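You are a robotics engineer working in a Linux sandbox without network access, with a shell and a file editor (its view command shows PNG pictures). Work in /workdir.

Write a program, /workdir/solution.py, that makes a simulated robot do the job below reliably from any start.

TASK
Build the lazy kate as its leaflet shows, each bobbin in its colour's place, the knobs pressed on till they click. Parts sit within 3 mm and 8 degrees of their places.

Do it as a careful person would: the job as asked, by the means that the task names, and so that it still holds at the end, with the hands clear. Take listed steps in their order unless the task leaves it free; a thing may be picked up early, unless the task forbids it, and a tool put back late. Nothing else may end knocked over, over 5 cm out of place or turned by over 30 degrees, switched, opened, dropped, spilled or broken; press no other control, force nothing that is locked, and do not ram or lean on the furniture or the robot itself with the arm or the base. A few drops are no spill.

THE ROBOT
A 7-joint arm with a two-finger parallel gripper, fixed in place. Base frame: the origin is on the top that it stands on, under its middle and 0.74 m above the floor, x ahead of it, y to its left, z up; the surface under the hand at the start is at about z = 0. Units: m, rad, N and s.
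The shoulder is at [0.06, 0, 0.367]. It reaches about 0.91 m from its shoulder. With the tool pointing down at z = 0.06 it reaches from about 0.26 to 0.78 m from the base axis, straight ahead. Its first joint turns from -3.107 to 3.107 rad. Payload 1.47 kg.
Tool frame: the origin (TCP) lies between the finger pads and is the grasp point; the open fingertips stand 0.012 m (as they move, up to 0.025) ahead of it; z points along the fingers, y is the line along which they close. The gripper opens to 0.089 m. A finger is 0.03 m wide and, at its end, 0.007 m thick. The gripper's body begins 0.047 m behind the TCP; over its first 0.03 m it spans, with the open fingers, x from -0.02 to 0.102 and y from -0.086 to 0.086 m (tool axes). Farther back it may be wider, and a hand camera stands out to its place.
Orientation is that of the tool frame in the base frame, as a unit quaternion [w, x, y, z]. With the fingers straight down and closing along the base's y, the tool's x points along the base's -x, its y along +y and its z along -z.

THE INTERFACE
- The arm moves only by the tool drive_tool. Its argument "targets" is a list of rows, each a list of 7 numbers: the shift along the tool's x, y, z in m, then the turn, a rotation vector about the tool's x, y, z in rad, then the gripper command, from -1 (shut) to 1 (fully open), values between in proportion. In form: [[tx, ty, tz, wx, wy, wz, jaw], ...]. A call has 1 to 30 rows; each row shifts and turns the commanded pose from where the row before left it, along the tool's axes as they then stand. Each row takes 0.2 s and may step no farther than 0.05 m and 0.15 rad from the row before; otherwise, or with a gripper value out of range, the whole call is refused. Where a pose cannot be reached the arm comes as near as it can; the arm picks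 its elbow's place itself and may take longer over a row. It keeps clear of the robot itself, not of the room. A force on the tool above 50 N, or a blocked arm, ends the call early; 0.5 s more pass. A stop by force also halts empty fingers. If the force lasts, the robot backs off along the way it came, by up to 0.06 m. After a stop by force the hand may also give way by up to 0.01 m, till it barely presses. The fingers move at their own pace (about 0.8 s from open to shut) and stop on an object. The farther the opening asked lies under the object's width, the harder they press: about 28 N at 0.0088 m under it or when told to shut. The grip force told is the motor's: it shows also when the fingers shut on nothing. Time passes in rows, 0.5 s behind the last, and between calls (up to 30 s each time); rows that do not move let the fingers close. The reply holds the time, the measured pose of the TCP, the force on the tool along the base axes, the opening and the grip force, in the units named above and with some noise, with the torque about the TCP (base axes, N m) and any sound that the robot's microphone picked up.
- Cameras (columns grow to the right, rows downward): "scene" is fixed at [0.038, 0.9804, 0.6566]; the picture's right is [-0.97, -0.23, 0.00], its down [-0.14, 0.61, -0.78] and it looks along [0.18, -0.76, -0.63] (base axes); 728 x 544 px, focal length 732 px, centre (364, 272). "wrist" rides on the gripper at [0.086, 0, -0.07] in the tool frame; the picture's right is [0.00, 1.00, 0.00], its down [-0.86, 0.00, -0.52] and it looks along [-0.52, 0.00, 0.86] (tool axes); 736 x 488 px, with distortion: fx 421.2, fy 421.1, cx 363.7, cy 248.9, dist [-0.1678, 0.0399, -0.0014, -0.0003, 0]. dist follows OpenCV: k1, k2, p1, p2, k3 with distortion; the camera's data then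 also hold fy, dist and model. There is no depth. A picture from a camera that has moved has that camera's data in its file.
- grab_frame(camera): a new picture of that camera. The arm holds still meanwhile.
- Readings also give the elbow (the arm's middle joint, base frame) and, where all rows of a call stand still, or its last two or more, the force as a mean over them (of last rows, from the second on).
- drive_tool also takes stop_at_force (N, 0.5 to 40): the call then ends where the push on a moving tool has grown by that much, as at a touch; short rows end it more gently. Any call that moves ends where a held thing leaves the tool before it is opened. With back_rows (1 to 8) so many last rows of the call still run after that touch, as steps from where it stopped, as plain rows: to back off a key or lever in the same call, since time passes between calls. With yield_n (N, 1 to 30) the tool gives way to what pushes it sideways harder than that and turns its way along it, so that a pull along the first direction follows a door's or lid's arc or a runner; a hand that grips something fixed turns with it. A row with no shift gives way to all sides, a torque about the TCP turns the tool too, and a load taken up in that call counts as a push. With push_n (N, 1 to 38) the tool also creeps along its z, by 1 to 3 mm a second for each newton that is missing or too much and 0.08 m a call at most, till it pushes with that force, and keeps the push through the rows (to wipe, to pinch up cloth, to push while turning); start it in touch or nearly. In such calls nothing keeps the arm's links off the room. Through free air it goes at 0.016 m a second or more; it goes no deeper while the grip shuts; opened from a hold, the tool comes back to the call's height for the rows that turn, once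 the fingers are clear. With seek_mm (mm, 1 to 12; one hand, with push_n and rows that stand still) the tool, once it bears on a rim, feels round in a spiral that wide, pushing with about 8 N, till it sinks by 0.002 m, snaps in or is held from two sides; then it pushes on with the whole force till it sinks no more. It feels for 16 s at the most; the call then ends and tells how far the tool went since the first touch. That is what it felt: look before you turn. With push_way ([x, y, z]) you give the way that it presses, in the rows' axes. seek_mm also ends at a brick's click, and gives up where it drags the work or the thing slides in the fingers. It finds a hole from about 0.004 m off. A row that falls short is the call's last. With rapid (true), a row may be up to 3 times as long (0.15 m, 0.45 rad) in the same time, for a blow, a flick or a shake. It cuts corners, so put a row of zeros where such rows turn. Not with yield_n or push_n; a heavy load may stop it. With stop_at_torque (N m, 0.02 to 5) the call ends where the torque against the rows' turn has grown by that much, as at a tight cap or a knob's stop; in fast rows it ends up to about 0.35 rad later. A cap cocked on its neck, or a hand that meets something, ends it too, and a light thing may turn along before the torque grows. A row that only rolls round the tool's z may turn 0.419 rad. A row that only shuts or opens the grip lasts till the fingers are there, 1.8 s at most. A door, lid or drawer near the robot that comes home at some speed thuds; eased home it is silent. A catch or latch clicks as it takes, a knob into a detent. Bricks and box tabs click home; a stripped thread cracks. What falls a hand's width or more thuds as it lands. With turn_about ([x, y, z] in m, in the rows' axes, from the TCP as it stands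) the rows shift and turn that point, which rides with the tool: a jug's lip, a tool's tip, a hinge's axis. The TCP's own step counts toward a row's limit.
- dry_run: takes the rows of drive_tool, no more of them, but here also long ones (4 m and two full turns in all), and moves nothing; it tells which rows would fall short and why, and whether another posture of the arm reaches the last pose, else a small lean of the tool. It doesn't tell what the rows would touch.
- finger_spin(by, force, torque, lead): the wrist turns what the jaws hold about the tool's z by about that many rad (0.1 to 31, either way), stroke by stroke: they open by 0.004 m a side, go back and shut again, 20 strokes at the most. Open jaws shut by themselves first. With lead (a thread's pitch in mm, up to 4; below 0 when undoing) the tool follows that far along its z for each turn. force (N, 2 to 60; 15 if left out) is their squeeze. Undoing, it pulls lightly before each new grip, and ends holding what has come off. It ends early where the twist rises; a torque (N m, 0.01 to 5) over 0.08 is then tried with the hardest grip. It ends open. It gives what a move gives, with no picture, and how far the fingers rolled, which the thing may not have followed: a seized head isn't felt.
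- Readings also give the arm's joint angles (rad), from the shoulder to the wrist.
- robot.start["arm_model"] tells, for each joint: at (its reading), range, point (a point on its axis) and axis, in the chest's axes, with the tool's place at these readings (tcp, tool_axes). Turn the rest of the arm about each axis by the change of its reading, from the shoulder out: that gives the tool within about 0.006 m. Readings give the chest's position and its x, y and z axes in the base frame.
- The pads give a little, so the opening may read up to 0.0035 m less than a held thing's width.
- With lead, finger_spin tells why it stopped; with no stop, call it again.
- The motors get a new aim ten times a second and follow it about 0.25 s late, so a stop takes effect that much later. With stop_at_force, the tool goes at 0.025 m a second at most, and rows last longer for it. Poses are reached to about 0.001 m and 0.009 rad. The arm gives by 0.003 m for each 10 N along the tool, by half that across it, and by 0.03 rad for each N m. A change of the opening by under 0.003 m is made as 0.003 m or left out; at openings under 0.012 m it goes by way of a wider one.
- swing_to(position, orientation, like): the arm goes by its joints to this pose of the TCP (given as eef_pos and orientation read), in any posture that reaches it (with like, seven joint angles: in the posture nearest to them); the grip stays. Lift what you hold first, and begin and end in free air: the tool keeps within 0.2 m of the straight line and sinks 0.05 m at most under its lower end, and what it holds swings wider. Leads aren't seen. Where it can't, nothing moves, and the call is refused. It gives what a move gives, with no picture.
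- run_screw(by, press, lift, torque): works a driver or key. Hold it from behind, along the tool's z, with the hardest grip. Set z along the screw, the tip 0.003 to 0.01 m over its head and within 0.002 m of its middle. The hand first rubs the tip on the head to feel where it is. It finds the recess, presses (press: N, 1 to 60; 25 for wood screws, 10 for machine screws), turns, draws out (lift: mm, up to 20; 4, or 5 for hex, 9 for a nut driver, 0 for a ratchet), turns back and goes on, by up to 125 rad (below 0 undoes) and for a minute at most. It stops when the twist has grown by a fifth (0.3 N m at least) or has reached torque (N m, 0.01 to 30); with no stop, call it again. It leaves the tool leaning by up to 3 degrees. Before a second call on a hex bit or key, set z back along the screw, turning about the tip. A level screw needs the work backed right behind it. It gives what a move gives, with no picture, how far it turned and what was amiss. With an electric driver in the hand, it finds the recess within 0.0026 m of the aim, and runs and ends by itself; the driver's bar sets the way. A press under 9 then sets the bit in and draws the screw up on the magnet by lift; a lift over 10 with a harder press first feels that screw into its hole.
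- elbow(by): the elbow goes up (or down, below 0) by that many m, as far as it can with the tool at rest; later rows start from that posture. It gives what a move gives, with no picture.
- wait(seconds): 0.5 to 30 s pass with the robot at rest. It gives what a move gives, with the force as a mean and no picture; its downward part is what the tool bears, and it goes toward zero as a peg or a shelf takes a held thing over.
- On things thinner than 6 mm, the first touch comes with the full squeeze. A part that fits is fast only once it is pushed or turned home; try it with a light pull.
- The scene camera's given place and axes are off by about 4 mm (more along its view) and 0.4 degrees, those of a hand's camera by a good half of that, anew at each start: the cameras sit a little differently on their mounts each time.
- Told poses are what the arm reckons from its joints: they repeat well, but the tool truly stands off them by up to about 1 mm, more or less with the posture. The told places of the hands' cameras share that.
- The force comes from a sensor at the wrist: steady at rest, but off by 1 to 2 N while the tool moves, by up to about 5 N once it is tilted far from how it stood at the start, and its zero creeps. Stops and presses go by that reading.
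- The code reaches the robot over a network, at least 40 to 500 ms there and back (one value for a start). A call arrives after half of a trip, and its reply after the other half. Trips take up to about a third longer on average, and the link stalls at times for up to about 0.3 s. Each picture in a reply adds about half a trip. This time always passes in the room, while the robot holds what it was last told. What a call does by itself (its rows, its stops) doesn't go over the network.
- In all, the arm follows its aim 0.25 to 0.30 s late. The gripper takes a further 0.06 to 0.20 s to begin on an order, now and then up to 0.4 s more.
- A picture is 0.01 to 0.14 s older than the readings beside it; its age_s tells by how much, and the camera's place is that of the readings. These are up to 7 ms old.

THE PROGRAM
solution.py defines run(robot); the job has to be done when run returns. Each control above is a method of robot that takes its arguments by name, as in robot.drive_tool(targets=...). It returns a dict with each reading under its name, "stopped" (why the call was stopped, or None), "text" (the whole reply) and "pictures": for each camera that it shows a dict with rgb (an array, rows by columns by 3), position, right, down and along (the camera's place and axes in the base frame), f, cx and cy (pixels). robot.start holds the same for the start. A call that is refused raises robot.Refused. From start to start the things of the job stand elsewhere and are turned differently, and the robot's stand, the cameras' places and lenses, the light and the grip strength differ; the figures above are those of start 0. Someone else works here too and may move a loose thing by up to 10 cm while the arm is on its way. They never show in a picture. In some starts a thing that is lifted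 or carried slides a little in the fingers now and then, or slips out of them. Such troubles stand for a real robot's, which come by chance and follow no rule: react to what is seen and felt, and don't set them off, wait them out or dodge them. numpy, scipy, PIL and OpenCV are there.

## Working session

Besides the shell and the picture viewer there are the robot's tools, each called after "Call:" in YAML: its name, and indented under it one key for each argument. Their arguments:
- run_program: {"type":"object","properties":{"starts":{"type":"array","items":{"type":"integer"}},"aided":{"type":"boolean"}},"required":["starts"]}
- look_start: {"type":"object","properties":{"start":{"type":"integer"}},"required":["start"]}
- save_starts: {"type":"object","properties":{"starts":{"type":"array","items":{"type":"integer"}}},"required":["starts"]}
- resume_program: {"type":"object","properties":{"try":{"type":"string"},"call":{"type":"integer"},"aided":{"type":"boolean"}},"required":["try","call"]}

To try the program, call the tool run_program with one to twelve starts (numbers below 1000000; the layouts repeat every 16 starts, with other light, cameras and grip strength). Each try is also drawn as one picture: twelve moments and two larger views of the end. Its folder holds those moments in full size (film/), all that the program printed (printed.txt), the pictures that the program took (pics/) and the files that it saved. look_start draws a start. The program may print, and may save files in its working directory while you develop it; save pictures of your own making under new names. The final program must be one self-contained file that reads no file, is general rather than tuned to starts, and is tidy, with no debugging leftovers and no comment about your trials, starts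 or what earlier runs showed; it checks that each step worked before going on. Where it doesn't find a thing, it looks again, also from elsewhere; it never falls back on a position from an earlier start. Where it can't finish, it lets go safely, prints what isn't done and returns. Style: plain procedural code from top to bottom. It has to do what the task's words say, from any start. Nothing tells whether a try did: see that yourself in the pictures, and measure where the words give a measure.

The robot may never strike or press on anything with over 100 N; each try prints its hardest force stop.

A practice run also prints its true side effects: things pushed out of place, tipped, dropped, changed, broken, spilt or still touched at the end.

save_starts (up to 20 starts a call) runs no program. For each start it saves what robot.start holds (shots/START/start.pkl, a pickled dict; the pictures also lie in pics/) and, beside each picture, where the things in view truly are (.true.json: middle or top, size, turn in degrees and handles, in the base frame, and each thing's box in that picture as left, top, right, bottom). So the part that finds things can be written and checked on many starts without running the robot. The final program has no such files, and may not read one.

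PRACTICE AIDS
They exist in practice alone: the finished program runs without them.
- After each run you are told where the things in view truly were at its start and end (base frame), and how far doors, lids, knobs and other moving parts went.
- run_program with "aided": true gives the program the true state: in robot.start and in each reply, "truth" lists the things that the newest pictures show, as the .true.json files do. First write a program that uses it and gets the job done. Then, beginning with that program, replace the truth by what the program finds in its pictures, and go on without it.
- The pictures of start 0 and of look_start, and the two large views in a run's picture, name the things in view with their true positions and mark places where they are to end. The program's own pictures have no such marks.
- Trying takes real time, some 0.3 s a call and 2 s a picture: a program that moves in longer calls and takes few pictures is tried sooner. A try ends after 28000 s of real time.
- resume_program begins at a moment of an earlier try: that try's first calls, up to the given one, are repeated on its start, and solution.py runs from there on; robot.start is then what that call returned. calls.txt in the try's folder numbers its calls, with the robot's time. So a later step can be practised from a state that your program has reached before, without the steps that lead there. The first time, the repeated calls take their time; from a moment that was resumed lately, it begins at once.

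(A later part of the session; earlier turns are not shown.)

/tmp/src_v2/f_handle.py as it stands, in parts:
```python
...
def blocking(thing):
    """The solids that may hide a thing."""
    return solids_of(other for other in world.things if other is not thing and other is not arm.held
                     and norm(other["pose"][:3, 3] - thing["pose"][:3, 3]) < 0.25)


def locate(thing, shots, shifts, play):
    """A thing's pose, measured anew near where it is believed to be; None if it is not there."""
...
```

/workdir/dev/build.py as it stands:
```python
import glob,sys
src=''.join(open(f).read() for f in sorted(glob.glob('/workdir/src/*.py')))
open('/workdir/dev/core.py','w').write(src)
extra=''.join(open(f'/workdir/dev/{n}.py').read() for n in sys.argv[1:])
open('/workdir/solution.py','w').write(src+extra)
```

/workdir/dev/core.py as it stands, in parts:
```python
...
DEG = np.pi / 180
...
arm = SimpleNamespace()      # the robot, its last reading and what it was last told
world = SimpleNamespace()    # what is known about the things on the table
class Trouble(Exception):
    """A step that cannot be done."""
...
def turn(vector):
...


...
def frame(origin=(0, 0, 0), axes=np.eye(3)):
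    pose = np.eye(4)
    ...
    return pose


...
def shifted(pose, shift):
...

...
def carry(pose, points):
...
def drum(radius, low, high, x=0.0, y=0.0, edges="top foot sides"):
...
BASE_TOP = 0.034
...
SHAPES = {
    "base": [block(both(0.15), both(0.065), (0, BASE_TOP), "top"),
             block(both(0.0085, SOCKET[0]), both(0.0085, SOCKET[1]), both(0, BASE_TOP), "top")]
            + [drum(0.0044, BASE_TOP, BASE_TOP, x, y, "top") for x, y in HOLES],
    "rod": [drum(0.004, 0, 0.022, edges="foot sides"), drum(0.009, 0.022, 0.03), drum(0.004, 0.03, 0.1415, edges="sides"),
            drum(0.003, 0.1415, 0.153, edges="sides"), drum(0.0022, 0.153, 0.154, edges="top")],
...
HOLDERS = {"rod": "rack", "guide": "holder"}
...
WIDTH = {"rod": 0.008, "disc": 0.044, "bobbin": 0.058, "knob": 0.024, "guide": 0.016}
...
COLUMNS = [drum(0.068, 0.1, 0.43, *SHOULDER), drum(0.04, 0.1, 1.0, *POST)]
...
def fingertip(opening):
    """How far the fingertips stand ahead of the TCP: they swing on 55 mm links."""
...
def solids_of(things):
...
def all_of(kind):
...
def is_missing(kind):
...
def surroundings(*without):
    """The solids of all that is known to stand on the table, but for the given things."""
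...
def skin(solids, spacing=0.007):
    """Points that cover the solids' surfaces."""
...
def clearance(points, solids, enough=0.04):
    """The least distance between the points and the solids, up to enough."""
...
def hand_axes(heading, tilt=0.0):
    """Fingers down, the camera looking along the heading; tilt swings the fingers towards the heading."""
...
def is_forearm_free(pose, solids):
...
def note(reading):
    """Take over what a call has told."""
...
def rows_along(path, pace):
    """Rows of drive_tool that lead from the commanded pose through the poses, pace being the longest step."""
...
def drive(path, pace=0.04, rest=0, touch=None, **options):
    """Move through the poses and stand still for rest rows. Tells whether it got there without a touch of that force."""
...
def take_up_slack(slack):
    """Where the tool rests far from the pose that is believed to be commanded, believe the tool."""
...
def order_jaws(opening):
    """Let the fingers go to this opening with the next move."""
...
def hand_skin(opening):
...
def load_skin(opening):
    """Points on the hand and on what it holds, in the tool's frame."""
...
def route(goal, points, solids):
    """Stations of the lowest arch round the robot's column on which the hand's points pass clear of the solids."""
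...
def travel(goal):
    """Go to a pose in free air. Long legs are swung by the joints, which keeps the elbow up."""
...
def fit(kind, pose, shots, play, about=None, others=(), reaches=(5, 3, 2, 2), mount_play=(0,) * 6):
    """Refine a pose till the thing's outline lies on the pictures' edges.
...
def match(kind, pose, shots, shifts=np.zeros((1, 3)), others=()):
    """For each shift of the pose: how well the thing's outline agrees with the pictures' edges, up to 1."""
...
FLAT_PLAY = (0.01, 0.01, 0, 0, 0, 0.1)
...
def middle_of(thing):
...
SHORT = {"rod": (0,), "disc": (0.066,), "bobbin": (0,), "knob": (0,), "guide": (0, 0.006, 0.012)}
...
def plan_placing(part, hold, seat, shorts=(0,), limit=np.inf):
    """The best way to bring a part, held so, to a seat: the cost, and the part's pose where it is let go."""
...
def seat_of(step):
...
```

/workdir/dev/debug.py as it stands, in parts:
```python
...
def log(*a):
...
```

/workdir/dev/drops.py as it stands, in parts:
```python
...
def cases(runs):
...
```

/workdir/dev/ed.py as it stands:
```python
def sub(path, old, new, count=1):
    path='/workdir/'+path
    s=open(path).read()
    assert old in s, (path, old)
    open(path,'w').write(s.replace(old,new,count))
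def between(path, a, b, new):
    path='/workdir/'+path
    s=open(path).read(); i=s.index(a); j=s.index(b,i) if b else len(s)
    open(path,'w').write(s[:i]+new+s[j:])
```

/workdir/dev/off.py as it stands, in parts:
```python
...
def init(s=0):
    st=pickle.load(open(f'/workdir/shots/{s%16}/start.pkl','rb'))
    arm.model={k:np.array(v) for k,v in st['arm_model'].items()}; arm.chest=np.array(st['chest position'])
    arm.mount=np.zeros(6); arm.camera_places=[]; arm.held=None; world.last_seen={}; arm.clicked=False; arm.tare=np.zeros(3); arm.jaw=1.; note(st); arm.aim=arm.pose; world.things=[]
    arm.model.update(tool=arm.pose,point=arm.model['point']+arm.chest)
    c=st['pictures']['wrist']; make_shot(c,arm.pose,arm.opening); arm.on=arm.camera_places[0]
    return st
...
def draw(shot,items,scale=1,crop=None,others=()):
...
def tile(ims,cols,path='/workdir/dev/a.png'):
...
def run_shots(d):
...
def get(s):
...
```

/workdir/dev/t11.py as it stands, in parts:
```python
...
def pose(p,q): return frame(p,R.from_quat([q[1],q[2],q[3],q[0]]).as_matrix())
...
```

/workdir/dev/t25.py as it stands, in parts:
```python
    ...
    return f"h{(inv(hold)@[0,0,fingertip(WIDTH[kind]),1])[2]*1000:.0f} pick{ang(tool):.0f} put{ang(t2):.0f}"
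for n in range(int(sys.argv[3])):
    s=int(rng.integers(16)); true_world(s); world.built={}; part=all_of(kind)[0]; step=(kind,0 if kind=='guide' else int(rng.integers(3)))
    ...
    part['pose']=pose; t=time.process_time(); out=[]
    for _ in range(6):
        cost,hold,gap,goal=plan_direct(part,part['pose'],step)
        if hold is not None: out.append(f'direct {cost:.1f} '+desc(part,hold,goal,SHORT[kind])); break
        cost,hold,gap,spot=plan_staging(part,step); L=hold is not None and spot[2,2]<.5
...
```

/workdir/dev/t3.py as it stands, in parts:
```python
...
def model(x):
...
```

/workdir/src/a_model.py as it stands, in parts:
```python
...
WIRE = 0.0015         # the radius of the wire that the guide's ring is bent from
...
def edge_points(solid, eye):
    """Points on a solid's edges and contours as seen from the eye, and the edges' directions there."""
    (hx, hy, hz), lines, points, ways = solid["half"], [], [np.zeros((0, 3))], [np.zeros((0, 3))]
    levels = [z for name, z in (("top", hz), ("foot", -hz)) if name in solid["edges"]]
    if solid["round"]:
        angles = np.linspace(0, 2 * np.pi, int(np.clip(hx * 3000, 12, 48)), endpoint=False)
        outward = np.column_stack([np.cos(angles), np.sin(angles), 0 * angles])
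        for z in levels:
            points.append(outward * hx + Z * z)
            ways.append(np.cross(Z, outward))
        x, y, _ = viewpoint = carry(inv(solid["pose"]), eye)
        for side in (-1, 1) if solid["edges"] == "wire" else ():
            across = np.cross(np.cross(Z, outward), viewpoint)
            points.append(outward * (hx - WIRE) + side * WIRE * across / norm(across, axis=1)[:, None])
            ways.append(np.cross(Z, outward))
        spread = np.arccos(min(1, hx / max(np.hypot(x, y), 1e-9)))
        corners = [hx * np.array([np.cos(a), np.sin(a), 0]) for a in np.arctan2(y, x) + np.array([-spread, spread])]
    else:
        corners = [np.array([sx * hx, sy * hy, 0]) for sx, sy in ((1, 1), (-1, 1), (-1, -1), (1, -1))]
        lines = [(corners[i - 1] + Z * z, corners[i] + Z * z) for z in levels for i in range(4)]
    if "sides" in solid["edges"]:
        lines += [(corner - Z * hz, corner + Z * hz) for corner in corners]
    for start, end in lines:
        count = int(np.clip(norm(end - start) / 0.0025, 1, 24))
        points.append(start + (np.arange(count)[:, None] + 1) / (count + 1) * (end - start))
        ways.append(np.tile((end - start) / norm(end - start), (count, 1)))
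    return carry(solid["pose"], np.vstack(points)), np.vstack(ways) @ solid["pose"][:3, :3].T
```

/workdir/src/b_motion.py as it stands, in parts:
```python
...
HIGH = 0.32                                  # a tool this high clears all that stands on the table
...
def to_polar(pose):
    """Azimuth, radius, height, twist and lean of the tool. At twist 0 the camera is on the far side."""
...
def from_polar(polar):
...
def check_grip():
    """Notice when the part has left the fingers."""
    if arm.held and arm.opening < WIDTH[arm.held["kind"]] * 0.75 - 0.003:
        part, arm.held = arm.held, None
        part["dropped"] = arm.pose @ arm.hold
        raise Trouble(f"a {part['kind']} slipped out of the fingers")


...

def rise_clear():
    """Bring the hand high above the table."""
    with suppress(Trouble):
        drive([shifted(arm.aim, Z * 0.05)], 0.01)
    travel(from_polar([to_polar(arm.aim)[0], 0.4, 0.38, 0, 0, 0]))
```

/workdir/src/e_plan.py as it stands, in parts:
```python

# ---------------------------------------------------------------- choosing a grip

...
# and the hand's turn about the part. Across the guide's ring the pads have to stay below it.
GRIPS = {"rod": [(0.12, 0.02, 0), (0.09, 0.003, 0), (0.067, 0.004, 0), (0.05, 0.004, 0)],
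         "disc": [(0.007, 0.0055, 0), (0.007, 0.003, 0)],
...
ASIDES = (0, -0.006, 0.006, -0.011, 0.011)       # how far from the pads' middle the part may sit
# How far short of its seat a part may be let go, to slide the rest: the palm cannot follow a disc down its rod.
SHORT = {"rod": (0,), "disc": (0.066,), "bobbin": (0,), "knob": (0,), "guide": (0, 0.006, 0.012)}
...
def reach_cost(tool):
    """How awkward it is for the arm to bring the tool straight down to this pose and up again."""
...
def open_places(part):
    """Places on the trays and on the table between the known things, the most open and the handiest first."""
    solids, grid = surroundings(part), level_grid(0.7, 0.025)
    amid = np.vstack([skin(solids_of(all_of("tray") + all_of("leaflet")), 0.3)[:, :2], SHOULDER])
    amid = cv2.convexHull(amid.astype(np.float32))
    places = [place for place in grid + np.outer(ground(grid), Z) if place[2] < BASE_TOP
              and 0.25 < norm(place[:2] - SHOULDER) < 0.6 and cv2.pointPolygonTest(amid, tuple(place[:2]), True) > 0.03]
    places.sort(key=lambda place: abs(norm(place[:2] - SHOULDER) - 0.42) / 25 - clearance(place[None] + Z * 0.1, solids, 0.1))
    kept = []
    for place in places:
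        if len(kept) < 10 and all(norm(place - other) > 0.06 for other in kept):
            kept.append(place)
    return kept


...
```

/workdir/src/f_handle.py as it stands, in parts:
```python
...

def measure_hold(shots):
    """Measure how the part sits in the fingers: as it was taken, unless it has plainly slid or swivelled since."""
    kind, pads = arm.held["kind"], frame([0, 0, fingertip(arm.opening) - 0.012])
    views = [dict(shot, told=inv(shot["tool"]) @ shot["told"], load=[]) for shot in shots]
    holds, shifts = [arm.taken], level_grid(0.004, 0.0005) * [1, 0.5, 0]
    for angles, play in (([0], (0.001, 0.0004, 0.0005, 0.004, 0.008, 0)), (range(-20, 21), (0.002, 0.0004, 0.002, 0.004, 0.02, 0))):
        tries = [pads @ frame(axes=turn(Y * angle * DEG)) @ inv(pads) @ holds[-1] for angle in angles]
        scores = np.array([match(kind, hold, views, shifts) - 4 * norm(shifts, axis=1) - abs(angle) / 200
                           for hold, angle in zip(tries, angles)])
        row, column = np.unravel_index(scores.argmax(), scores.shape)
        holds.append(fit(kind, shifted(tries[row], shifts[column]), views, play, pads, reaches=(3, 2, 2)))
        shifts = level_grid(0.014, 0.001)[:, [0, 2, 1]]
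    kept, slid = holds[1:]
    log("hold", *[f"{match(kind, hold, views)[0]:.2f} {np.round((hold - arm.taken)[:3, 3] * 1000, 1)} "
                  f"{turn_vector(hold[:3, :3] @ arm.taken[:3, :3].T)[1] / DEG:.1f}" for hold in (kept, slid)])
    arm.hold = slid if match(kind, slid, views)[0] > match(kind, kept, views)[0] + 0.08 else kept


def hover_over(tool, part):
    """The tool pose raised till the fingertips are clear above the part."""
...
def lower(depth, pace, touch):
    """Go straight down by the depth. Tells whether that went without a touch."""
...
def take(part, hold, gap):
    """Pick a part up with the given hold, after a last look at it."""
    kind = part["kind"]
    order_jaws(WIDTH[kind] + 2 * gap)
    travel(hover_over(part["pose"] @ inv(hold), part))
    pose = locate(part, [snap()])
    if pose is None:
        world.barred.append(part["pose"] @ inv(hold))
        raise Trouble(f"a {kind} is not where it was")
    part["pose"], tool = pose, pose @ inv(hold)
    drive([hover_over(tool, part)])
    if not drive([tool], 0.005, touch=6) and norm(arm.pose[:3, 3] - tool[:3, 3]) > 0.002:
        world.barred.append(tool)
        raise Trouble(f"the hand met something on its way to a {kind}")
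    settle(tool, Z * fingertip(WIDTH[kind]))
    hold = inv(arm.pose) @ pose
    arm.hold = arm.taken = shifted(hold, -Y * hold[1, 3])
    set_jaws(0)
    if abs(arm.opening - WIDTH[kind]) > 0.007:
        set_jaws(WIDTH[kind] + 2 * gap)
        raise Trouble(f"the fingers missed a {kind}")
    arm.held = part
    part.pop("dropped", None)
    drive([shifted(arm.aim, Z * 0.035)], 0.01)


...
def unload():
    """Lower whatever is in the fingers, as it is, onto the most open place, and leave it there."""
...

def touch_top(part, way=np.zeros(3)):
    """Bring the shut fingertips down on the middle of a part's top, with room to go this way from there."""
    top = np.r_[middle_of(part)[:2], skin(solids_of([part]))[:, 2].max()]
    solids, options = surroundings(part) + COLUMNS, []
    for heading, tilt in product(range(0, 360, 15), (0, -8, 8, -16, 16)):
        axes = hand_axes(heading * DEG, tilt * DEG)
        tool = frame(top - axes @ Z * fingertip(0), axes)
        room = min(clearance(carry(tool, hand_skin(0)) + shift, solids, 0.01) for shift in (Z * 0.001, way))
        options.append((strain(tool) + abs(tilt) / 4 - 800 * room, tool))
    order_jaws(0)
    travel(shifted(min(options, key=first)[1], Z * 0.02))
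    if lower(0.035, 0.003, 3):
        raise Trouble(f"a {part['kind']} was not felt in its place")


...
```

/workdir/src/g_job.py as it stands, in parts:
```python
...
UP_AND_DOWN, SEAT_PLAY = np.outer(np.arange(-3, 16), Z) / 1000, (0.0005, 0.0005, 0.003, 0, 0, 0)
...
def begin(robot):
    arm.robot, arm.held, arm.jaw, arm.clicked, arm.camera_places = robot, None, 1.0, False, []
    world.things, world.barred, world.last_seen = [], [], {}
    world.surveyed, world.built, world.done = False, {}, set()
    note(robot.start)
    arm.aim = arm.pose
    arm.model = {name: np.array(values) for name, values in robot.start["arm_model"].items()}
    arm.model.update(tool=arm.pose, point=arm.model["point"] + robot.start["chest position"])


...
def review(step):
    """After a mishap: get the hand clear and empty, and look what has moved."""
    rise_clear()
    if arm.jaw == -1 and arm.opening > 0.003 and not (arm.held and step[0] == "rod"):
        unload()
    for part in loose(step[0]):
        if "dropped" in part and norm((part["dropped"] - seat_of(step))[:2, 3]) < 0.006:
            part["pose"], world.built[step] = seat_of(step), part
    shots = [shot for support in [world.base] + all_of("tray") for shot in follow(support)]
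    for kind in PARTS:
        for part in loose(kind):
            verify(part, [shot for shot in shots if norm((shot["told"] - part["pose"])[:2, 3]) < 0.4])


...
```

```bash
cd /workdir && cat >> src/e_plan.py <<'EOF'


def plan_touch(part, way=np.zeros(3)):
    """The cost and the tool's pose for setting the shut fingertips on a part's top and going this way from there."""
    points, middle = skin(solids_of([part]), 0.003), middle_of(part)[:2]
    top = np.r_[middle, points[norm(points[:, :2] - middle, axis=1) < 0.008, 2].max()]
    solids, best = surroundings(part), (np.inf, None)
    for (tilt, aside), heading in product(TOUCHES, range(0, 360, 15)):
        axes = hand_axes(heading * DEG, tilt * DEG)
        tool = frame(top - axes @ [aside, 0, fingertip(0)], axes)
        cost = reach_cost(tool) + abs(tilt) / 8 + abs(aside) * 100
        if cost < best[0] and is_forearm_free(tool, solids):
            hand = carry(tool, hand_skin(0))
            room = min(clearance(hand + shift, solids + COLUMNS, 0.01) for shift in (Z * 0.001, Z * 0.02, way))
            if room > 0.001 and hand[:, 2].min() > top[2] - 0.002:
                best = min(best, (cost + (0.01 - room) * 800, tool), key=first)
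    return best


def plan_drag(part):
    """The cost, the tool's pose and the way for sliding a part away from what is round it and towards the open."""
    points, solids, places = skin(solids_of([part]), 0.004) + Z * 0.001, surroundings(part), open_places(part)
    ways = [turn(Z * angle * DEG) @ X * 0.03 for angle in range(0, 360, 15)]
    ways.sort(key=lambda way: norm(places - middle_of(part) - way, axis=1).min() / 3
              - sum(clearance(points + way * share, solids, 0.02) for share in (0.2, 0.6, 1)))
    return min(((cost + rank, tool, way) for rank, way in enumerate(ways[:8]) for cost, tool in [plan_touch(part, way)]), key=first)
EOF
python3 - <<'EOF'
import sys; sys.path.insert(0,'dev')
from ed import *
sub('src/e_plan.py','''# How far short of its seat''','''# Ways to touch a thing with the shut fingers: their tilt, and how far from their ends' middle it is touched.
TOUCHES = [(0, 0), (0, -0.011), (0, 0.011)] + [(side * tilt, side * 0.014) for tilt in (8, 16, 30, 45) for side in (-1, 1)]
# How far short of its seat''')
between('src/f_handle.py','def touch_top','# ------------','''def touch_top(part, tool):
    """Bring the shut fingertips down on a part's top, where it is to be felt with the tool in this pose."""
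    if tool is None:
        raise Trouble(f"the fingers cannot get at a {part['kind']}")
    order_jaws(0)
    travel(shifted(tool, Z * 0.02))
    if lower(0.035, 0.003, 3):
        raise Trouble(f"a {part['kind']} was not felt in its place")


def press(part, forces):
    """Press on a part's top, harder each time, till it clicks."""
    touch_top(part, plan_touch(part)[1])
    for force in forces:
        if not arm.clicked:
            lower(0.028, 0.001, force)
            log("pressed", force, arm.clicked, (carry(arm.pose, Z * fingertip(0)) - part["pose"][:3, 3]) * 1000, arm.force)
    drive([shifted(arm.aim, Z * 0.03)], 0.01)


def draw_out(part):
    """Slide a part that cannot be gripped where it lies into the open, with the fingertips on its top."""
    _, tool, way = plan_drag(part)
    touch_top(part, tool)
    drive([shifted(arm.aim, way)], 0.003, push_n=5, push_way=(-Z @ tool[:3, :3]).tolist())
    drive([shifted(arm.aim, Z * 0.05)], 0.01)
    part["pose"] = shifted(part["pose"], way)


''')
EOF
python3 dev/build.py debug; cd dev; (timeout 550 python3 t25.py knob 1 24 > /tmp/a.txt 2>&1 & timeout 550 python3 t25.py rod 1 24 > /tmp/b.txt 2>&1; wait); cat /tmp/a.txt /tmp/b.txt
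```

```text
0 knob 7 180 r0.34 z0.006 yaw4 lay 19.5 h8 pick-60 put30 > stand 9.9 h10 pick-52 put38 > direct 0.7 h8 pick-0 put-0 21s
1 knob 6 90 r0.18 z0.000 yaw116 lay 25.9 h15 pick-54 put-54 > stand 6.9 h11 pick-60 put30 > direct 0.7 h3 pick-0 put-0 90s
2 knob 6 90 r0.17 z0.000 yaw12 DRAG14 > DRAG4 > lay 12.1 h2 pick33 put33 > stand 6.8 h11 pick-60 put30 > direct 0.7 h3 pick-0 put-0 120s
3 knob 1 90 r0.34 z0.000 yaw-159 lay 15.4 h12 pick15 put0 > stand 7.2 h10 pick-52 put38 > direct 0.7 h3 pick-0 put-0 11s
4 knob 13 180 r0.42 z0.000 yaw-52 lay 23.7 h12 pick-45 put45 > stand 5.5 h11 pick-60 put30 > direct 0.7 h3 pick-0 put-0 22s
5 knob 4 90 r0.16 z0.000 yaw52 STUCK 13s
6 knob 1 180 r0.17 z0.000 yaw-59 lay 21.1 h8 pick-60 put30 > stand 7.2 h10 pick-52 put38 > direct 0.7 h3 pick-0 put-0 16s
7 knob 4 180 r0.27 z0.006 yaw73 lay 19.3 h8 pick-60 put30 > stand 6.4 h11 pick-60 put30 > direct 1.5 h8 pick5 put5 12s
8 knob 12 90 r0.20 z0.006 yaw-11 lay 10.9 h12 pick30 put30 > stand 9.1 h10 pick-52 put38 > direct 0.7 h3 pick-0 put-0 40s
9 knob 7 90 r0.21 z0.000 yaw8 lay 9.9 h10 pick45 put45 > stand 8.2 h10 pick-52 put38 > direct 1.8 h8 pick10 put10 75s
10 knob 3 180 r0.17 z0.006 yaw132 lay 19.8 h8 pick-60 put30 > stand 5.5 h11 pick-60 put30 > direct 0.7 h3 pick-0 put-0 28s
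11 knob 4 90 r0.27 z0.000 yaw80 stand 7.5 h11 pick-60 put30 > direct 0.7 h3 pick-0 put-0 1s
12 knob 3 90 r0.29 z0.034 yaw-125 DRAG10 > lay 15.7 h18 pick15 put-0 > stand 5.5 h11 pick-60 put30 > direct 0.7 h3 pick-0 put-0 50s
13 knob 11 180 r0.27 z0.006 yaw-105 lay 19.0 h8 pick-60 put30 > stand 7.7 h10 pick-52 put38 > direct 2.0 h8 pick5 put5 14s
14 knob 1 180 r0.25 z0.006 yaw-25 lay 19.2 h8 pick-60 put30 > stand 7.2 h10 pick-52 put38 > direct 0.7 h3 pick-0 put-0 15s
15 knob 4 90 r0.26 z0.006 yaw43 stand 7.6 h11 pick-60 put30 > direct 1.5 h8 pick5 put5 2s
0 rod 7 93 r0.33 z0.000 yaw-120 direct 14.3 h79 pick-33 put60 3s
1 rod 4 93 r0.24 z0.000 yaw6 direct 15.4 h79 pick33 put-60 2s
2 rod 13 93 r0.43 z0.000 yaw8 lay 11.8 h90 pick3 put3 > direct 8.8 h56 pick41 put-52 7s
3 rod 1 93 r0.24 z0.000 yaw-159 DRAG5 > DRAG5 > lay 17.3 h50 pick-3 put-3 > direct 9.2 h56 pick-48 put45 32s
4 rod 8 93 r0.50 z0.000 yaw-60 direct 8.7 h57 pick-55 put38 1s
5 rod 12 93 r0.45 z0.000 yaw50 direct 15.7 h39 pick-41 put52 3s
6 rod 10 93 r0.21 z0.000 yaw169 DRAG4 > DRAG9 > DRAG4 > DRAG9 > DRAG4 > DRAG9 60s
7 rod 7 93 r0.34 z0.000 yaw-104 direct 10.3 h39 pick-48 put45 1s
8 rod 5 93 r0.53 z0.000 yaw-29 direct 11.5 h39 pick41 put-52 1s
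9 rod 14 93 r0.46 z0.000 yaw-57 direct 8.7 h57 pick-55 put38 1s
10 rod 7 93 r0.27 z0.000 yaw-111 direct 13.3 h79 pick-41 put52 2s
11 rod 9 93 r0.47 z0.000 yaw-126 DRAG1 > direct 13.4 h55 pick-33 put60 14s
12 rod 5 93 r0.27 z0.000 yaw157 direct 12.3 h39 pick-41 put52 2s
13 rod 15 93 r0.16 z0.000 yaw31 DRAG7 > DRAG12 > DRAG6 > DRAG7 > DRAG7 > DRAG7 52s
14 rod 9 93 r0.33 z0.000 yaw174 direct 12.4 h38 pick-33 put60 2s
15 rod 8 93 r0.36 z0.000 yaw91 direct 11.5 h39 pick-41 put52 2s
16 rod 5 93 r0.33 z0.000 yaw-95 lay 14.6 h90 pick-3 put-3 > direct 11.4 h55 pick-33 put60 12s
17 rod 5 93 r0.11 z0.000 yaw-96 STUCK 10s
18 rod 6 93 r0.12 z0.000 yaw-82 DRAG5 > DRAG9 > DRAG9 > DRAG5 > DRAG5 > direct 14.3 h56 pick41 put-52 45s
19 rod 3 93 r0.36 z0.000 yaw-122 direct 10.9 h79 pick-41 put52 2s
20 rod 5 93 r0.59 z0.000 yaw121 direct 7.8 h57 pick-55 put38 1s
21 rod 12 93 r0.45 z0.000 yaw147 lay 18.0 h79 pick27 put27 > direct 8.2 h40 pick-55 put38 9s
22 rod 8 93 r0.33 z0.000 yaw101 direct 11.7 h39 pick-41 put52 2s
23 rod 7 93 r0.21 z0.000 yaw-172 STUCK 9s
```

```bash
cd /workdir && sed -i 's/GRIPS = {"rod": \[(0.12, 0.02, 0), (0.09, 0.003, 0), (0.067, 0.004, 0), (0.05, 0.004, 0)\],/GRIPS = {"rod": [(0.12, 0.02, 0), (0.09, 0.003, 0), (0.067, 0.004, 0), (0.05, 0.004, 0), (0.135, 0.004, 0), (0.005, 0.005, 0)],/' src/e_plan.py && python3 dev/build.py debug && cd dev && python3 - <<'EOF'
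s=open('t25.py').read()
s=s.replace("for n in range(int(sys.argv[3])):","ims=[]\ndef top(trail):\n    im=np.full((420,420,3),255,np.uint8); px=lambda p:np.rint((np.array([.45-p[:,1],.7-p[:,0]]).T)*470).astype(np.int32)\n    for so in surroundings(part): cv2.polylines(im,[cv2.convexHull(px(skin([so],.004)))],True,(0,0,0),1)\n    for i,p in enumerate(trail):\n        for so in solids_of([dict(part,pose=p)]): cv2.polylines(im,[cv2.convexHull(px(skin([so],.004)))],True,(0,0,255) if i==0 else (255,100,0),1)\n    for q in px(np.array(open_places(part))): cv2.circle(im,tuple(map(int,q)),2,(0,160,0),-1)\n    ims.append(im); tile(ims[:],3,'/workdir/dev/'+kind+'.png')\nfor n in range(int(sys.argv[3])):")
s=s.replace("out=[]\n    for _ in range(6):\n","out=[]; trail=[]\n    for _ in range(6):\n        trail.append(part['pose'])\n")
s+="    if len(sys.argv)>4: top(trail)\n"
open('t25.py','w').write(s)
EOF
(timeout 550 python3 t25.py knob 1 24 5 2 > /tmp/a.txt 2>&1 & timeout 550 python3 t25.py rod 1 24 3 6 13 17 18 23 > /tmp/b.txt 2>&1; wait); cat /tmp/a.txt /tmp/b.txt
```

```text
2 knob 6 90 r0.17 z0.000 yaw12 DRAG14 > DRAG4 > lay 12.1 h2 pick33 put33 > stand 6.8 h11 pick-60 put30 > direct 0.7 h3 pick-0 put-0 115s
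5 knob 4 90 r0.16 z0.000 yaw52 STUCK 14s
3 rod 1 93 r0.24 z0.000 yaw-159 DRAG5 > lay 15.1 h-7 pick-41 put-41 > direct 9.2 h56 pick-48 put45 25s
6 rod 10 93 r0.21 z0.000 yaw169 DRAG4 > DRAG9 > DRAG4 > DRAG9 > DRAG4 > DRAG9 77s
13 rod 15 93 r0.16 z0.000 yaw31 DRAG7 > DRAG12 > DRAG6 > DRAG7 > DRAG7 > DRAG7 77s
17 rod 5 93 r0.11 z0.000 yaw-96 STUCK 13s
18 rod 6 93 r0.12 z0.000 yaw-82 DRAG5 > DRAG9 > DRAG9 > DRAG5 > DRAG5 > direct 14.3 h56 pick41 put-52 65s
23 rod 7 93 r0.21 z0.000 yaw-172 lay 17.7 h5 pick-3 put-3 > direct 8.5 h56 pick-48 put45 11s
```

View /workdir/dev/rod.png

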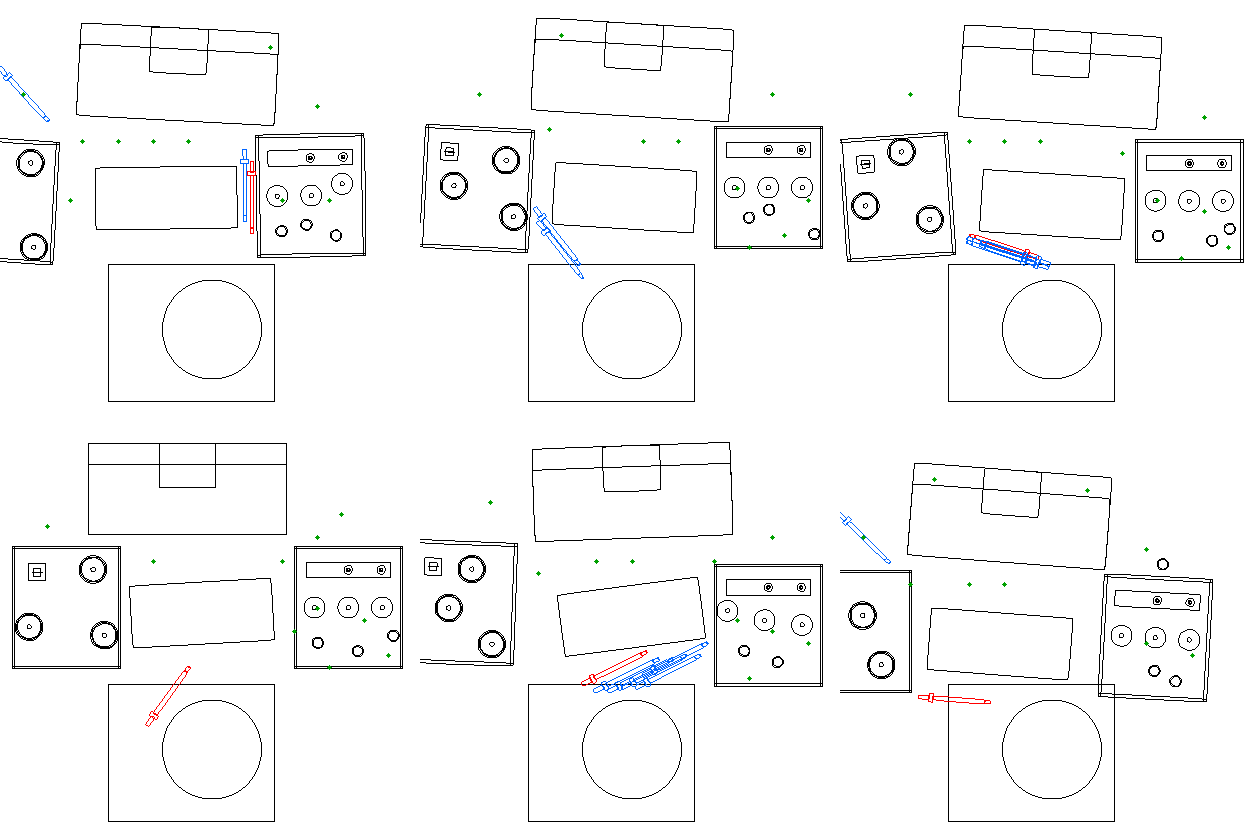

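```bash
cd /workdir && python3 - <<'EOF'
import sys; sys.path.insert(0,'dev')
from ed import *
sub('src/e_plan.py','''        if len(kept) < 10 and all(norm(place - other) > 0.06 for other in kept):
            kept.append(place)''','''        if len(kept) < 10 and all(norm(place - other) > 0.06 for other in kept) and clearance(place[None], solids) > 0.025:
            kept.append(place)''')
# slips
sub('src/b_motion.py','''    if arm.held and arm.opening < WIDTH[arm.held["kind"]] * 0.75 - 0.003:
''','''    if arm.held and (arm.opening < WIDTH[arm.held["kind"]] * 0.75 - 0.003 or "left the tool" in arm.reading["text"]):
''')
between('src/b_motion.py','def rise_clear',None,'''def rise_clear():
    """Bring the hand high above the table. Where the arm cannot go straight up, it edges towards its middle reach."""
    for _ in range(6):
        azimuth, radius = to_polar(arm.aim)[:2]
        with suppress(Trouble):
            drive([shifted(arm.aim, Z * np.clip(HIGH - arm.aim[2, 3], 0, 0.05))], 0.01)
            return travel(from_polar([azimuth, 0.4, 0.38, 0, 0, 0]))
        with suppress(Trouble):
            drive([shifted(arm.aim, turn(Z * azimuth) @ X * np.clip(0.4 - radius, -0.012, 0.012))], 0.004)
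    raise Trouble("the hand could not be brought clear")
''')
# pads' middle
sub('src/f_handle.py','''    arm.hold = slid if match(kind, slid, views)[0] > match(kind, kept, views)[0] + 0.08 else kept
''','''    hold = slid if match(kind, slid, views)[0] > match(kind, kept, views)[0] + 0.08 else kept
    arm.middles.append(hold[1, 3])
    arm.hold = centred(hold)
''')
sub('src/f_handle.py','''def measure_hold(shots):''','''def centred(hold):
    """The hold with the part midway between the pads, wherever the parts held so far were seen to sit."""
    return shifted(hold, Y * (np.median(arm.middles or 0) - hold[1, 3]))


def measure_hold(shots):''')
sub('src/f_handle.py','''    hold = inv(arm.pose) @ pose
    arm.hold = arm.taken = shifted(hold, -Y * hold[1, 3])
''','''    arm.hold = arm.taken = centred(inv(arm.pose) @ pose)
''')
sub('src/f_handle.py','''    arm.held = part
    part.pop''','''    arm.held, arm.mishaps = part, 0
    part.pop''')
sub('src/g_job.py','''    arm.robot, arm.held, arm.jaw, arm.clicked, arm.camera_places = robot, None, 1.0, False, []
''','''    arm.robot, arm.held, arm.jaw, arm.clicked, arm.mishaps = robot, None, 1.0, False, 0
    arm.camera_places, arm.middles = [], []
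''')
sub('src/g_job.py','''    """After a mishap: get the hand clear and empty, and look what has moved."""
    rise_clear()
    if arm.jaw == -1 and arm.opening > 0.003 and not (arm.held and step[0] == "rod"):
        unload()
''','''    """After a mishap: get the hand clear, give up a grip that has failed twice, and look what has moved."""
    rise_clear()
    arm.mishaps += 1
    if arm.jaw == -1 and arm.opening > 0.003 and (not arm.held or arm.mishaps > 1):
        unload()
''')
EOF
grep -n "middles" dev/off.py || sed -i 's/arm.camera_places=\[\]; arm.held=None; world.last_seen/arm.camera_places=[]; arm.middles=[]; arm.held=None; world.last_seen/' dev/off.py; python3 dev/build.py debug; cd dev; cat > t30.py <<'EOF'
from off import *
core.log=lambda *a:None
init(0)
for d in sorted(glob.glob('/workdir/runs/01[67]*')):
    d=d.split('/')[-1]; S=run_shots(d); out=[]
    idx=[i for i,s in enumerate(S) if s['held']=='guide']
    if not idx: continue
    s=S[idx[0]-1]; sh=get(s); world.things=s['things']; g=all_of('guide')[0]; p=locate(g,[sh]); 
    out.append('pick %.2f %s'%(match('guide',p,[sh],others=blocking(g))[0],np.round((p-g['pose'])[:2,3]*1000,1)) if p is not None else 'pick none')
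    far=[get(x) for x in S[8:22] if norm((x['pose']-g['pose'])[:2,3])<.3][-3:]; arm.mount=s['mount']
    p2=locate(g,far) if far else None; out.append('far %.2f'%match('guide',p2,far,others=blocking(g))[0] if p2 is not None else 'far none')
    fin=[get(x) for x in S[-2:]]; world.things=S[-1]['things']; g=all_of('guide')[0]; p3=locate(g,fin,UP_AND_DOWN,SEAT_PLAY); out.append('fin %.2f %.1f'%(match('guide',p3,fin,others=blocking(g))[0],(p3-g['pose'])[2,3]*1000) if p3 is not None else 'fin none')
    old=[l.split('locate guide')[1].split()[0] for l in open(f'/workdir/runs/{d}/log.txt') if 'locate guide' in l]
    print(d,' | '.join(out),' old:',old[-3:])
EOF
python3 t30.py
```

```text
016_start34 pick 0.85 [-0.1 -0.3] | far 0.52 | fin 0.46 -0.4  old: ['0.87', '0.78', '0.58']
016_start36 pick 0.84 [ 0.5 -0.4] | far 0.57 | fin 0.51 -1.0  old: ['0.86', '0.74', '0.61']
016_start38 pick 0.86 [-0.1  0.1] | far 0.59 | fin 0.52 0.2  old: ['0.87', '0.84', '0.59']
017_start42 pick 0.82 [0.2 0.4] | far 0.58 | fin 0.49 0.2  old: ['0.88', '0.73', '0.60']
017_start43 pick 0.81 [ 0.2 -0.9] | far 0.53 | fin 0.46 -1.2  old: ['0.82', '0.83', '0.57']
017_start44 pick 0.47 [0.3 0.6] | far 0.44 | fin 0.42 -1.6  old: ['0.88', '0.84', '0.44']
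017_start46 pick 0.81 [0.1 0.1] | far 0.49 | fin 0.48 -1.2  old: ['0.84', '0.80', '0.55']
017_start47 pick 0.86 [0.9 0.4] | far 0.59 | fin 0.57 -0.6  old: ['0.88', '0.82', '0.64']
017_start48 pick 0.82 [ 0.5 -0. ] | far 0.57 | fin 0.47 0.8  old: ['0.83', '0.78', '0.52']
017_start49 pick 0.84 [-0.4 -0.5] | far 0.61 | fin 0.53 -0.2  old: ['0.80', '0.75', '0.58']
017_start50 pick 0.83 [ 0.6 -0.3] | far 0.51 | fin 0.45 -0.2  old: ['0.82', '0.84', '0.51']
017_start51 pick 0.79 [0.3 0.2] | far 0.61 | fin 0.44 1.6  old: ['0.80', '0.76', '0.52']
```

```bash
cd /workdir/dev && cat > t31.py <<'EOF'
from off import *
core.log=lambda *a:None
init(0); cases=[]
for d in sorted(glob.glob('/workdir/runs/01[67]*')):
    d=d.split('/')[-1]; S=run_shots(d)
    idx=[i for i,s in enumerate(S) if s['held']=='guide']
    if not idx: continue
    s=S[idx[0]-1]; sh=get(s); world.things=s['things']; g=all_of('guide')[0]; p=locate(g,[sh])
    fin=[get(x) for x in S[-2:]]; world.things=S[-1]['things']; g=all_of('guide')[0]; p3=locate(g,fin,UP_AND_DOWN,SEAT_PLAY)
    cases.append((s['mount'],[sh],p,fin,p3))
for zc in (.1065,.107,.1075,.108):
  for R,r in product((.0085,.009,.0095),(.0012,.0015,.0018)):
    core.WIRE=r; SHAPES['ring']=[dict(drum(R+r,-.0001,.0001,edges='wire'),pose=frame([0,0,zc],turn(X*np.pi/2)))]; a=[];b=[]
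    for m,sh,p,fin,p3 in cases:
        arm.mount=m; a.append(match('ring',p,sh)[0]); b.append(match('ring',p3,fin)[0])
    if np.mean(a)>.55: print(zc,R,r,'%.2f %.2f'%(np.mean(a),np.mean(b)))
core.WIRE=.0015
ims=[]
for m,sh,p,fin,p3 in cases[:8]:
    arm.mount=m; ims+= [draw(sh[0],[('guide',shifted(p,Z*0))],2,300),draw(fin[0],[('guide',p3)],4,300)]
tile(ims[:10],5)
EOF
python3 t31.py
```

```text
0.1065 0.0085 0.0012 0.78 0.38
0.1065 0.0085 0.0015 0.80 0.41
0.1065 0.0085 0.0018 0.77 0.44
0.1065 0.009 0.0012 0.81 0.39
0.1065 0.009 0.0015 0.81 0.42
0.1065 0.009 0.0018 0.79 0.44
0.1065 0.0095 0.0012 0.76 0.40
0.1065 0.0095 0.0015 0.76 0.42
0.1065 0.0095 0.0018 0.71 0.43
0.107 0.0085 0.0012 0.83 0.38
0.107 0.0085 0.0015 0.85 0.41
0.107 0.0085 0.0018 0.82 0.44
0.107 0.009 0.0012 0.84 0.39
0.107 0.009 0.0015 0.85 0.42
0.107 0.009 0.0018 0.83 0.44
0.107 0.0095 0.0012 0.78 0.40
0.107 0.0095 0.0015 0.81 0.42
0.107 0.0095 0.0018 0.77 0.43
0.1075 0.0085 0.0012 0.84 0.37
0.1075 0.0085 0.0015 0.85 0.41
0.1075 0.0085 0.0018 0.82 0.44
0.1075 0.009 0.0012 0.85 0.40
0.1075 0.009 0.0015 0.86 0.42
0.1075 0.009 0.0018 0.85 0.44
0.1075 0.0095 0.0012 0.78 0.39
0.1075 0.0095 0.0015 0.82 0.42
0.1075 0.0095 0.0018 0.76 0.43
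0.108 0.0085 0.0012 0.81 0.37
0.108 0.0085 0.0015 0.82 0.41
0.108 0.0085 0.0018 0.77 0.43
0.108 0.009 0.0012 0.82 0.39
0.108 0.009 0.0015 0.84 0.41
0.108 0.009 0.0018 0.80 0.43
0.108 0.0095 0.0012 0.75 0.39
0.108 0.0095 0.0015 0.76 0.41
0.108 0.0095 0.0018 0.69 0.42
```

View /workdir/dev/a.png

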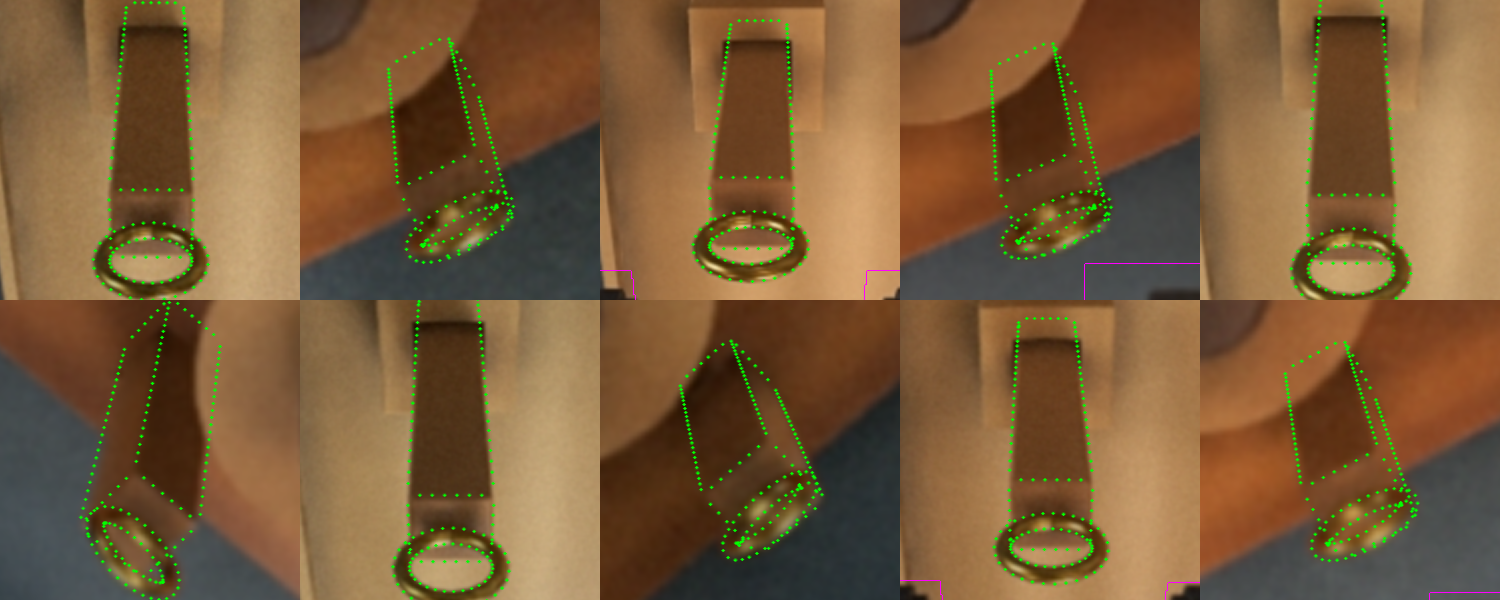

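```bash
cd /workdir && python3 - <<'EOF'
import sys; sys.path.insert(0,'dev')
from ed import *
sub('src/a_model.py','''        for side in (-1, 1) if solid["edges"] == "wire" else ():
            across = np.cross(np.cross(Z, outward), viewpoint)
            points.append(outward * (hx - WIRE) + side * WIRE * across / norm(across, axis=1)[:, None])
''','''        if solid["edges"] == "wire":
            across = np.cross(np.cross(Z, outward), viewpoint) * np.sign(viewpoint[2])
            points.append(outward * (hx - WIRE) + WIRE * across / norm(across, axis=1)[:, None])
''')
EOF
python3 dev/build.py debug; cd dev; python3 - <<'EOF'
s=open('t30.py').read()
s=s.replace("    old=[","    h=[t for t in S[idx[0]-1]['things'] if t['kind']=='holder'][0]; k=[i for i,x in enumerate(S) if any(t['kind']=='holder' for t in x['things'])][0]; sv=[get(x) for x in S[k-5:k]]; out.append('holder %.2f'%match('filled holder',fit('filled holder',h['pose'],sv,FLAT_PLAY,reaches=(3,2)),sv)[0])\n    old=[")
open('t30.py','w').write(s)
EOF
python3 t30.py
```

```text
016_start34 pick 0.85 [-0.1 -0.3] | far 0.53 | fin 0.56 -0.6 | holder 0.55  old: ['0.87', '0.78', '0.58']
016_start36 pick 0.84 [ 0.4 -0.4] | far 0.58 | fin 0.58 -1.7 | holder 0.58  old: ['0.86', '0.74', '0.61']
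016_start38 pick 0.85 [-0.2  0.1] | far 0.61 | fin 0.59 0.2 | holder 0.60  old: ['0.87', '0.84', '0.59']
017_start42 pick 0.82 [0.1 0.4] | far 0.60 | fin 0.58 0.1 | holder 0.51  old: ['0.88', '0.73', '0.60']
017_start43 pick 0.81 [ 0.1 -0.9] | far 0.53 | fin 0.55 -1.1 | holder 0.56  old: ['0.82', '0.83', '0.57']
017_start44 pick 0.53 [0.3 0.5] | far 0.44 | fin 0.47 -1.5 | holder 0.43  old: ['0.88', '0.84', '0.44']
017_start46 pick 0.81 [-0.  0.] | far 0.50 | fin 0.57 -0.6 | holder 0.53  old: ['0.84', '0.80', '0.55']
017_start47 pick 0.85 [0.8 0.3] | far 0.58 | fin 0.64 -0.6 | holder 0.59  old: ['0.88', '0.82', '0.64']
017_start48 pick 0.83 [ 0.4 -0.2] | far 0.58 | fin 0.53 -0.6 | holder 0.55  old: ['0.83', '0.78', '0.52']
017_start49 pick 0.83 [-0.5 -0.5] | far 0.63 | fin 0.58 -0.5 | holder 0.59  old: ['0.80', '0.75', '0.58']
017_start50 pick 0.83 [ 0.5 -0.3] | far 0.52 | fin 0.49 -0.6 | holder 0.54  old: ['0.82', '0.84', '0.51']
017_start51 pick 0.78 [0.1 0.3] | far 0.64 | fin 0.51 1.1 | holder 0.62  old: ['0.80', '0.76', '0.52']
```

```bash
cd /workdir && cat > dev/slipper.py <<'EOF'


_aim_at = aim_at; _DROPPED = set(); _RNG = []
def aim_at(step):
    if not _RNG:
        _RNG.append(np.random.default_rng(int(abs(arm.model['tool'][0, 3]) * 1e6)))
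        _RNG.append({(k, int(_RNG[0].integers(3)) if k != 'guide' else 0) for k in _KINDS})
    rng = _RNG[0]; kind = step[0]
    if step in _RNG[1] and step not in _DROPPED:
        _DROPPED.add(step)
        _, pose = plan_placing(arm.held, arm.hold, seat_of(step), SHORT[kind])
        rise = (BASE_TOP if kind in HOLDERS else .166) - pose[2, 3]
        st = route(shifted(pose, Z * (rise + .025)) @ inv(arm.hold), load_skin(arm.opening), surroundings(arm.held))
        rows, poses = rows_along(st, .04); k = int(rng.integers(1, max(len(rows) * 4 // 5, 2)))
        drive(poses[:k]); rows, poses = rows_along(poses[k:k + 3] or poses[-1:], .04)
        rows += [[0] * 7 for _ in range(3)]
        for r in rows: r[6] = float(np.clip(2 * (WIDTH[kind] + .012) / .089 - 1, -1, 1))
        at = arm.pose @ arm.hold
        note(arm.robot.drive_tool(targets=rows)); arm.aim = poses[-1]; take_up_slack(.002)
        log('SLIPPER', step, at[:3, 3] * 1000)
        drive([arm.aim], rest=6)
    return _aim_at(step)
_hunt = hunt
def hunt(kind):
    if is_missing(kind):
        log('HUNT', kind, world.last_seen.get(kind), [(t['centre'], t['tilt']) for t in getattr(arm, 'truth', []) if t['name'].endswith(kind)])
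    _hunt(kind)
_KINDS = ('rod', 'disc', 'bobbin', 'knob', 'guide')
EOF
python3 dev/build.py debug slipper
```

```text
(no output)
```

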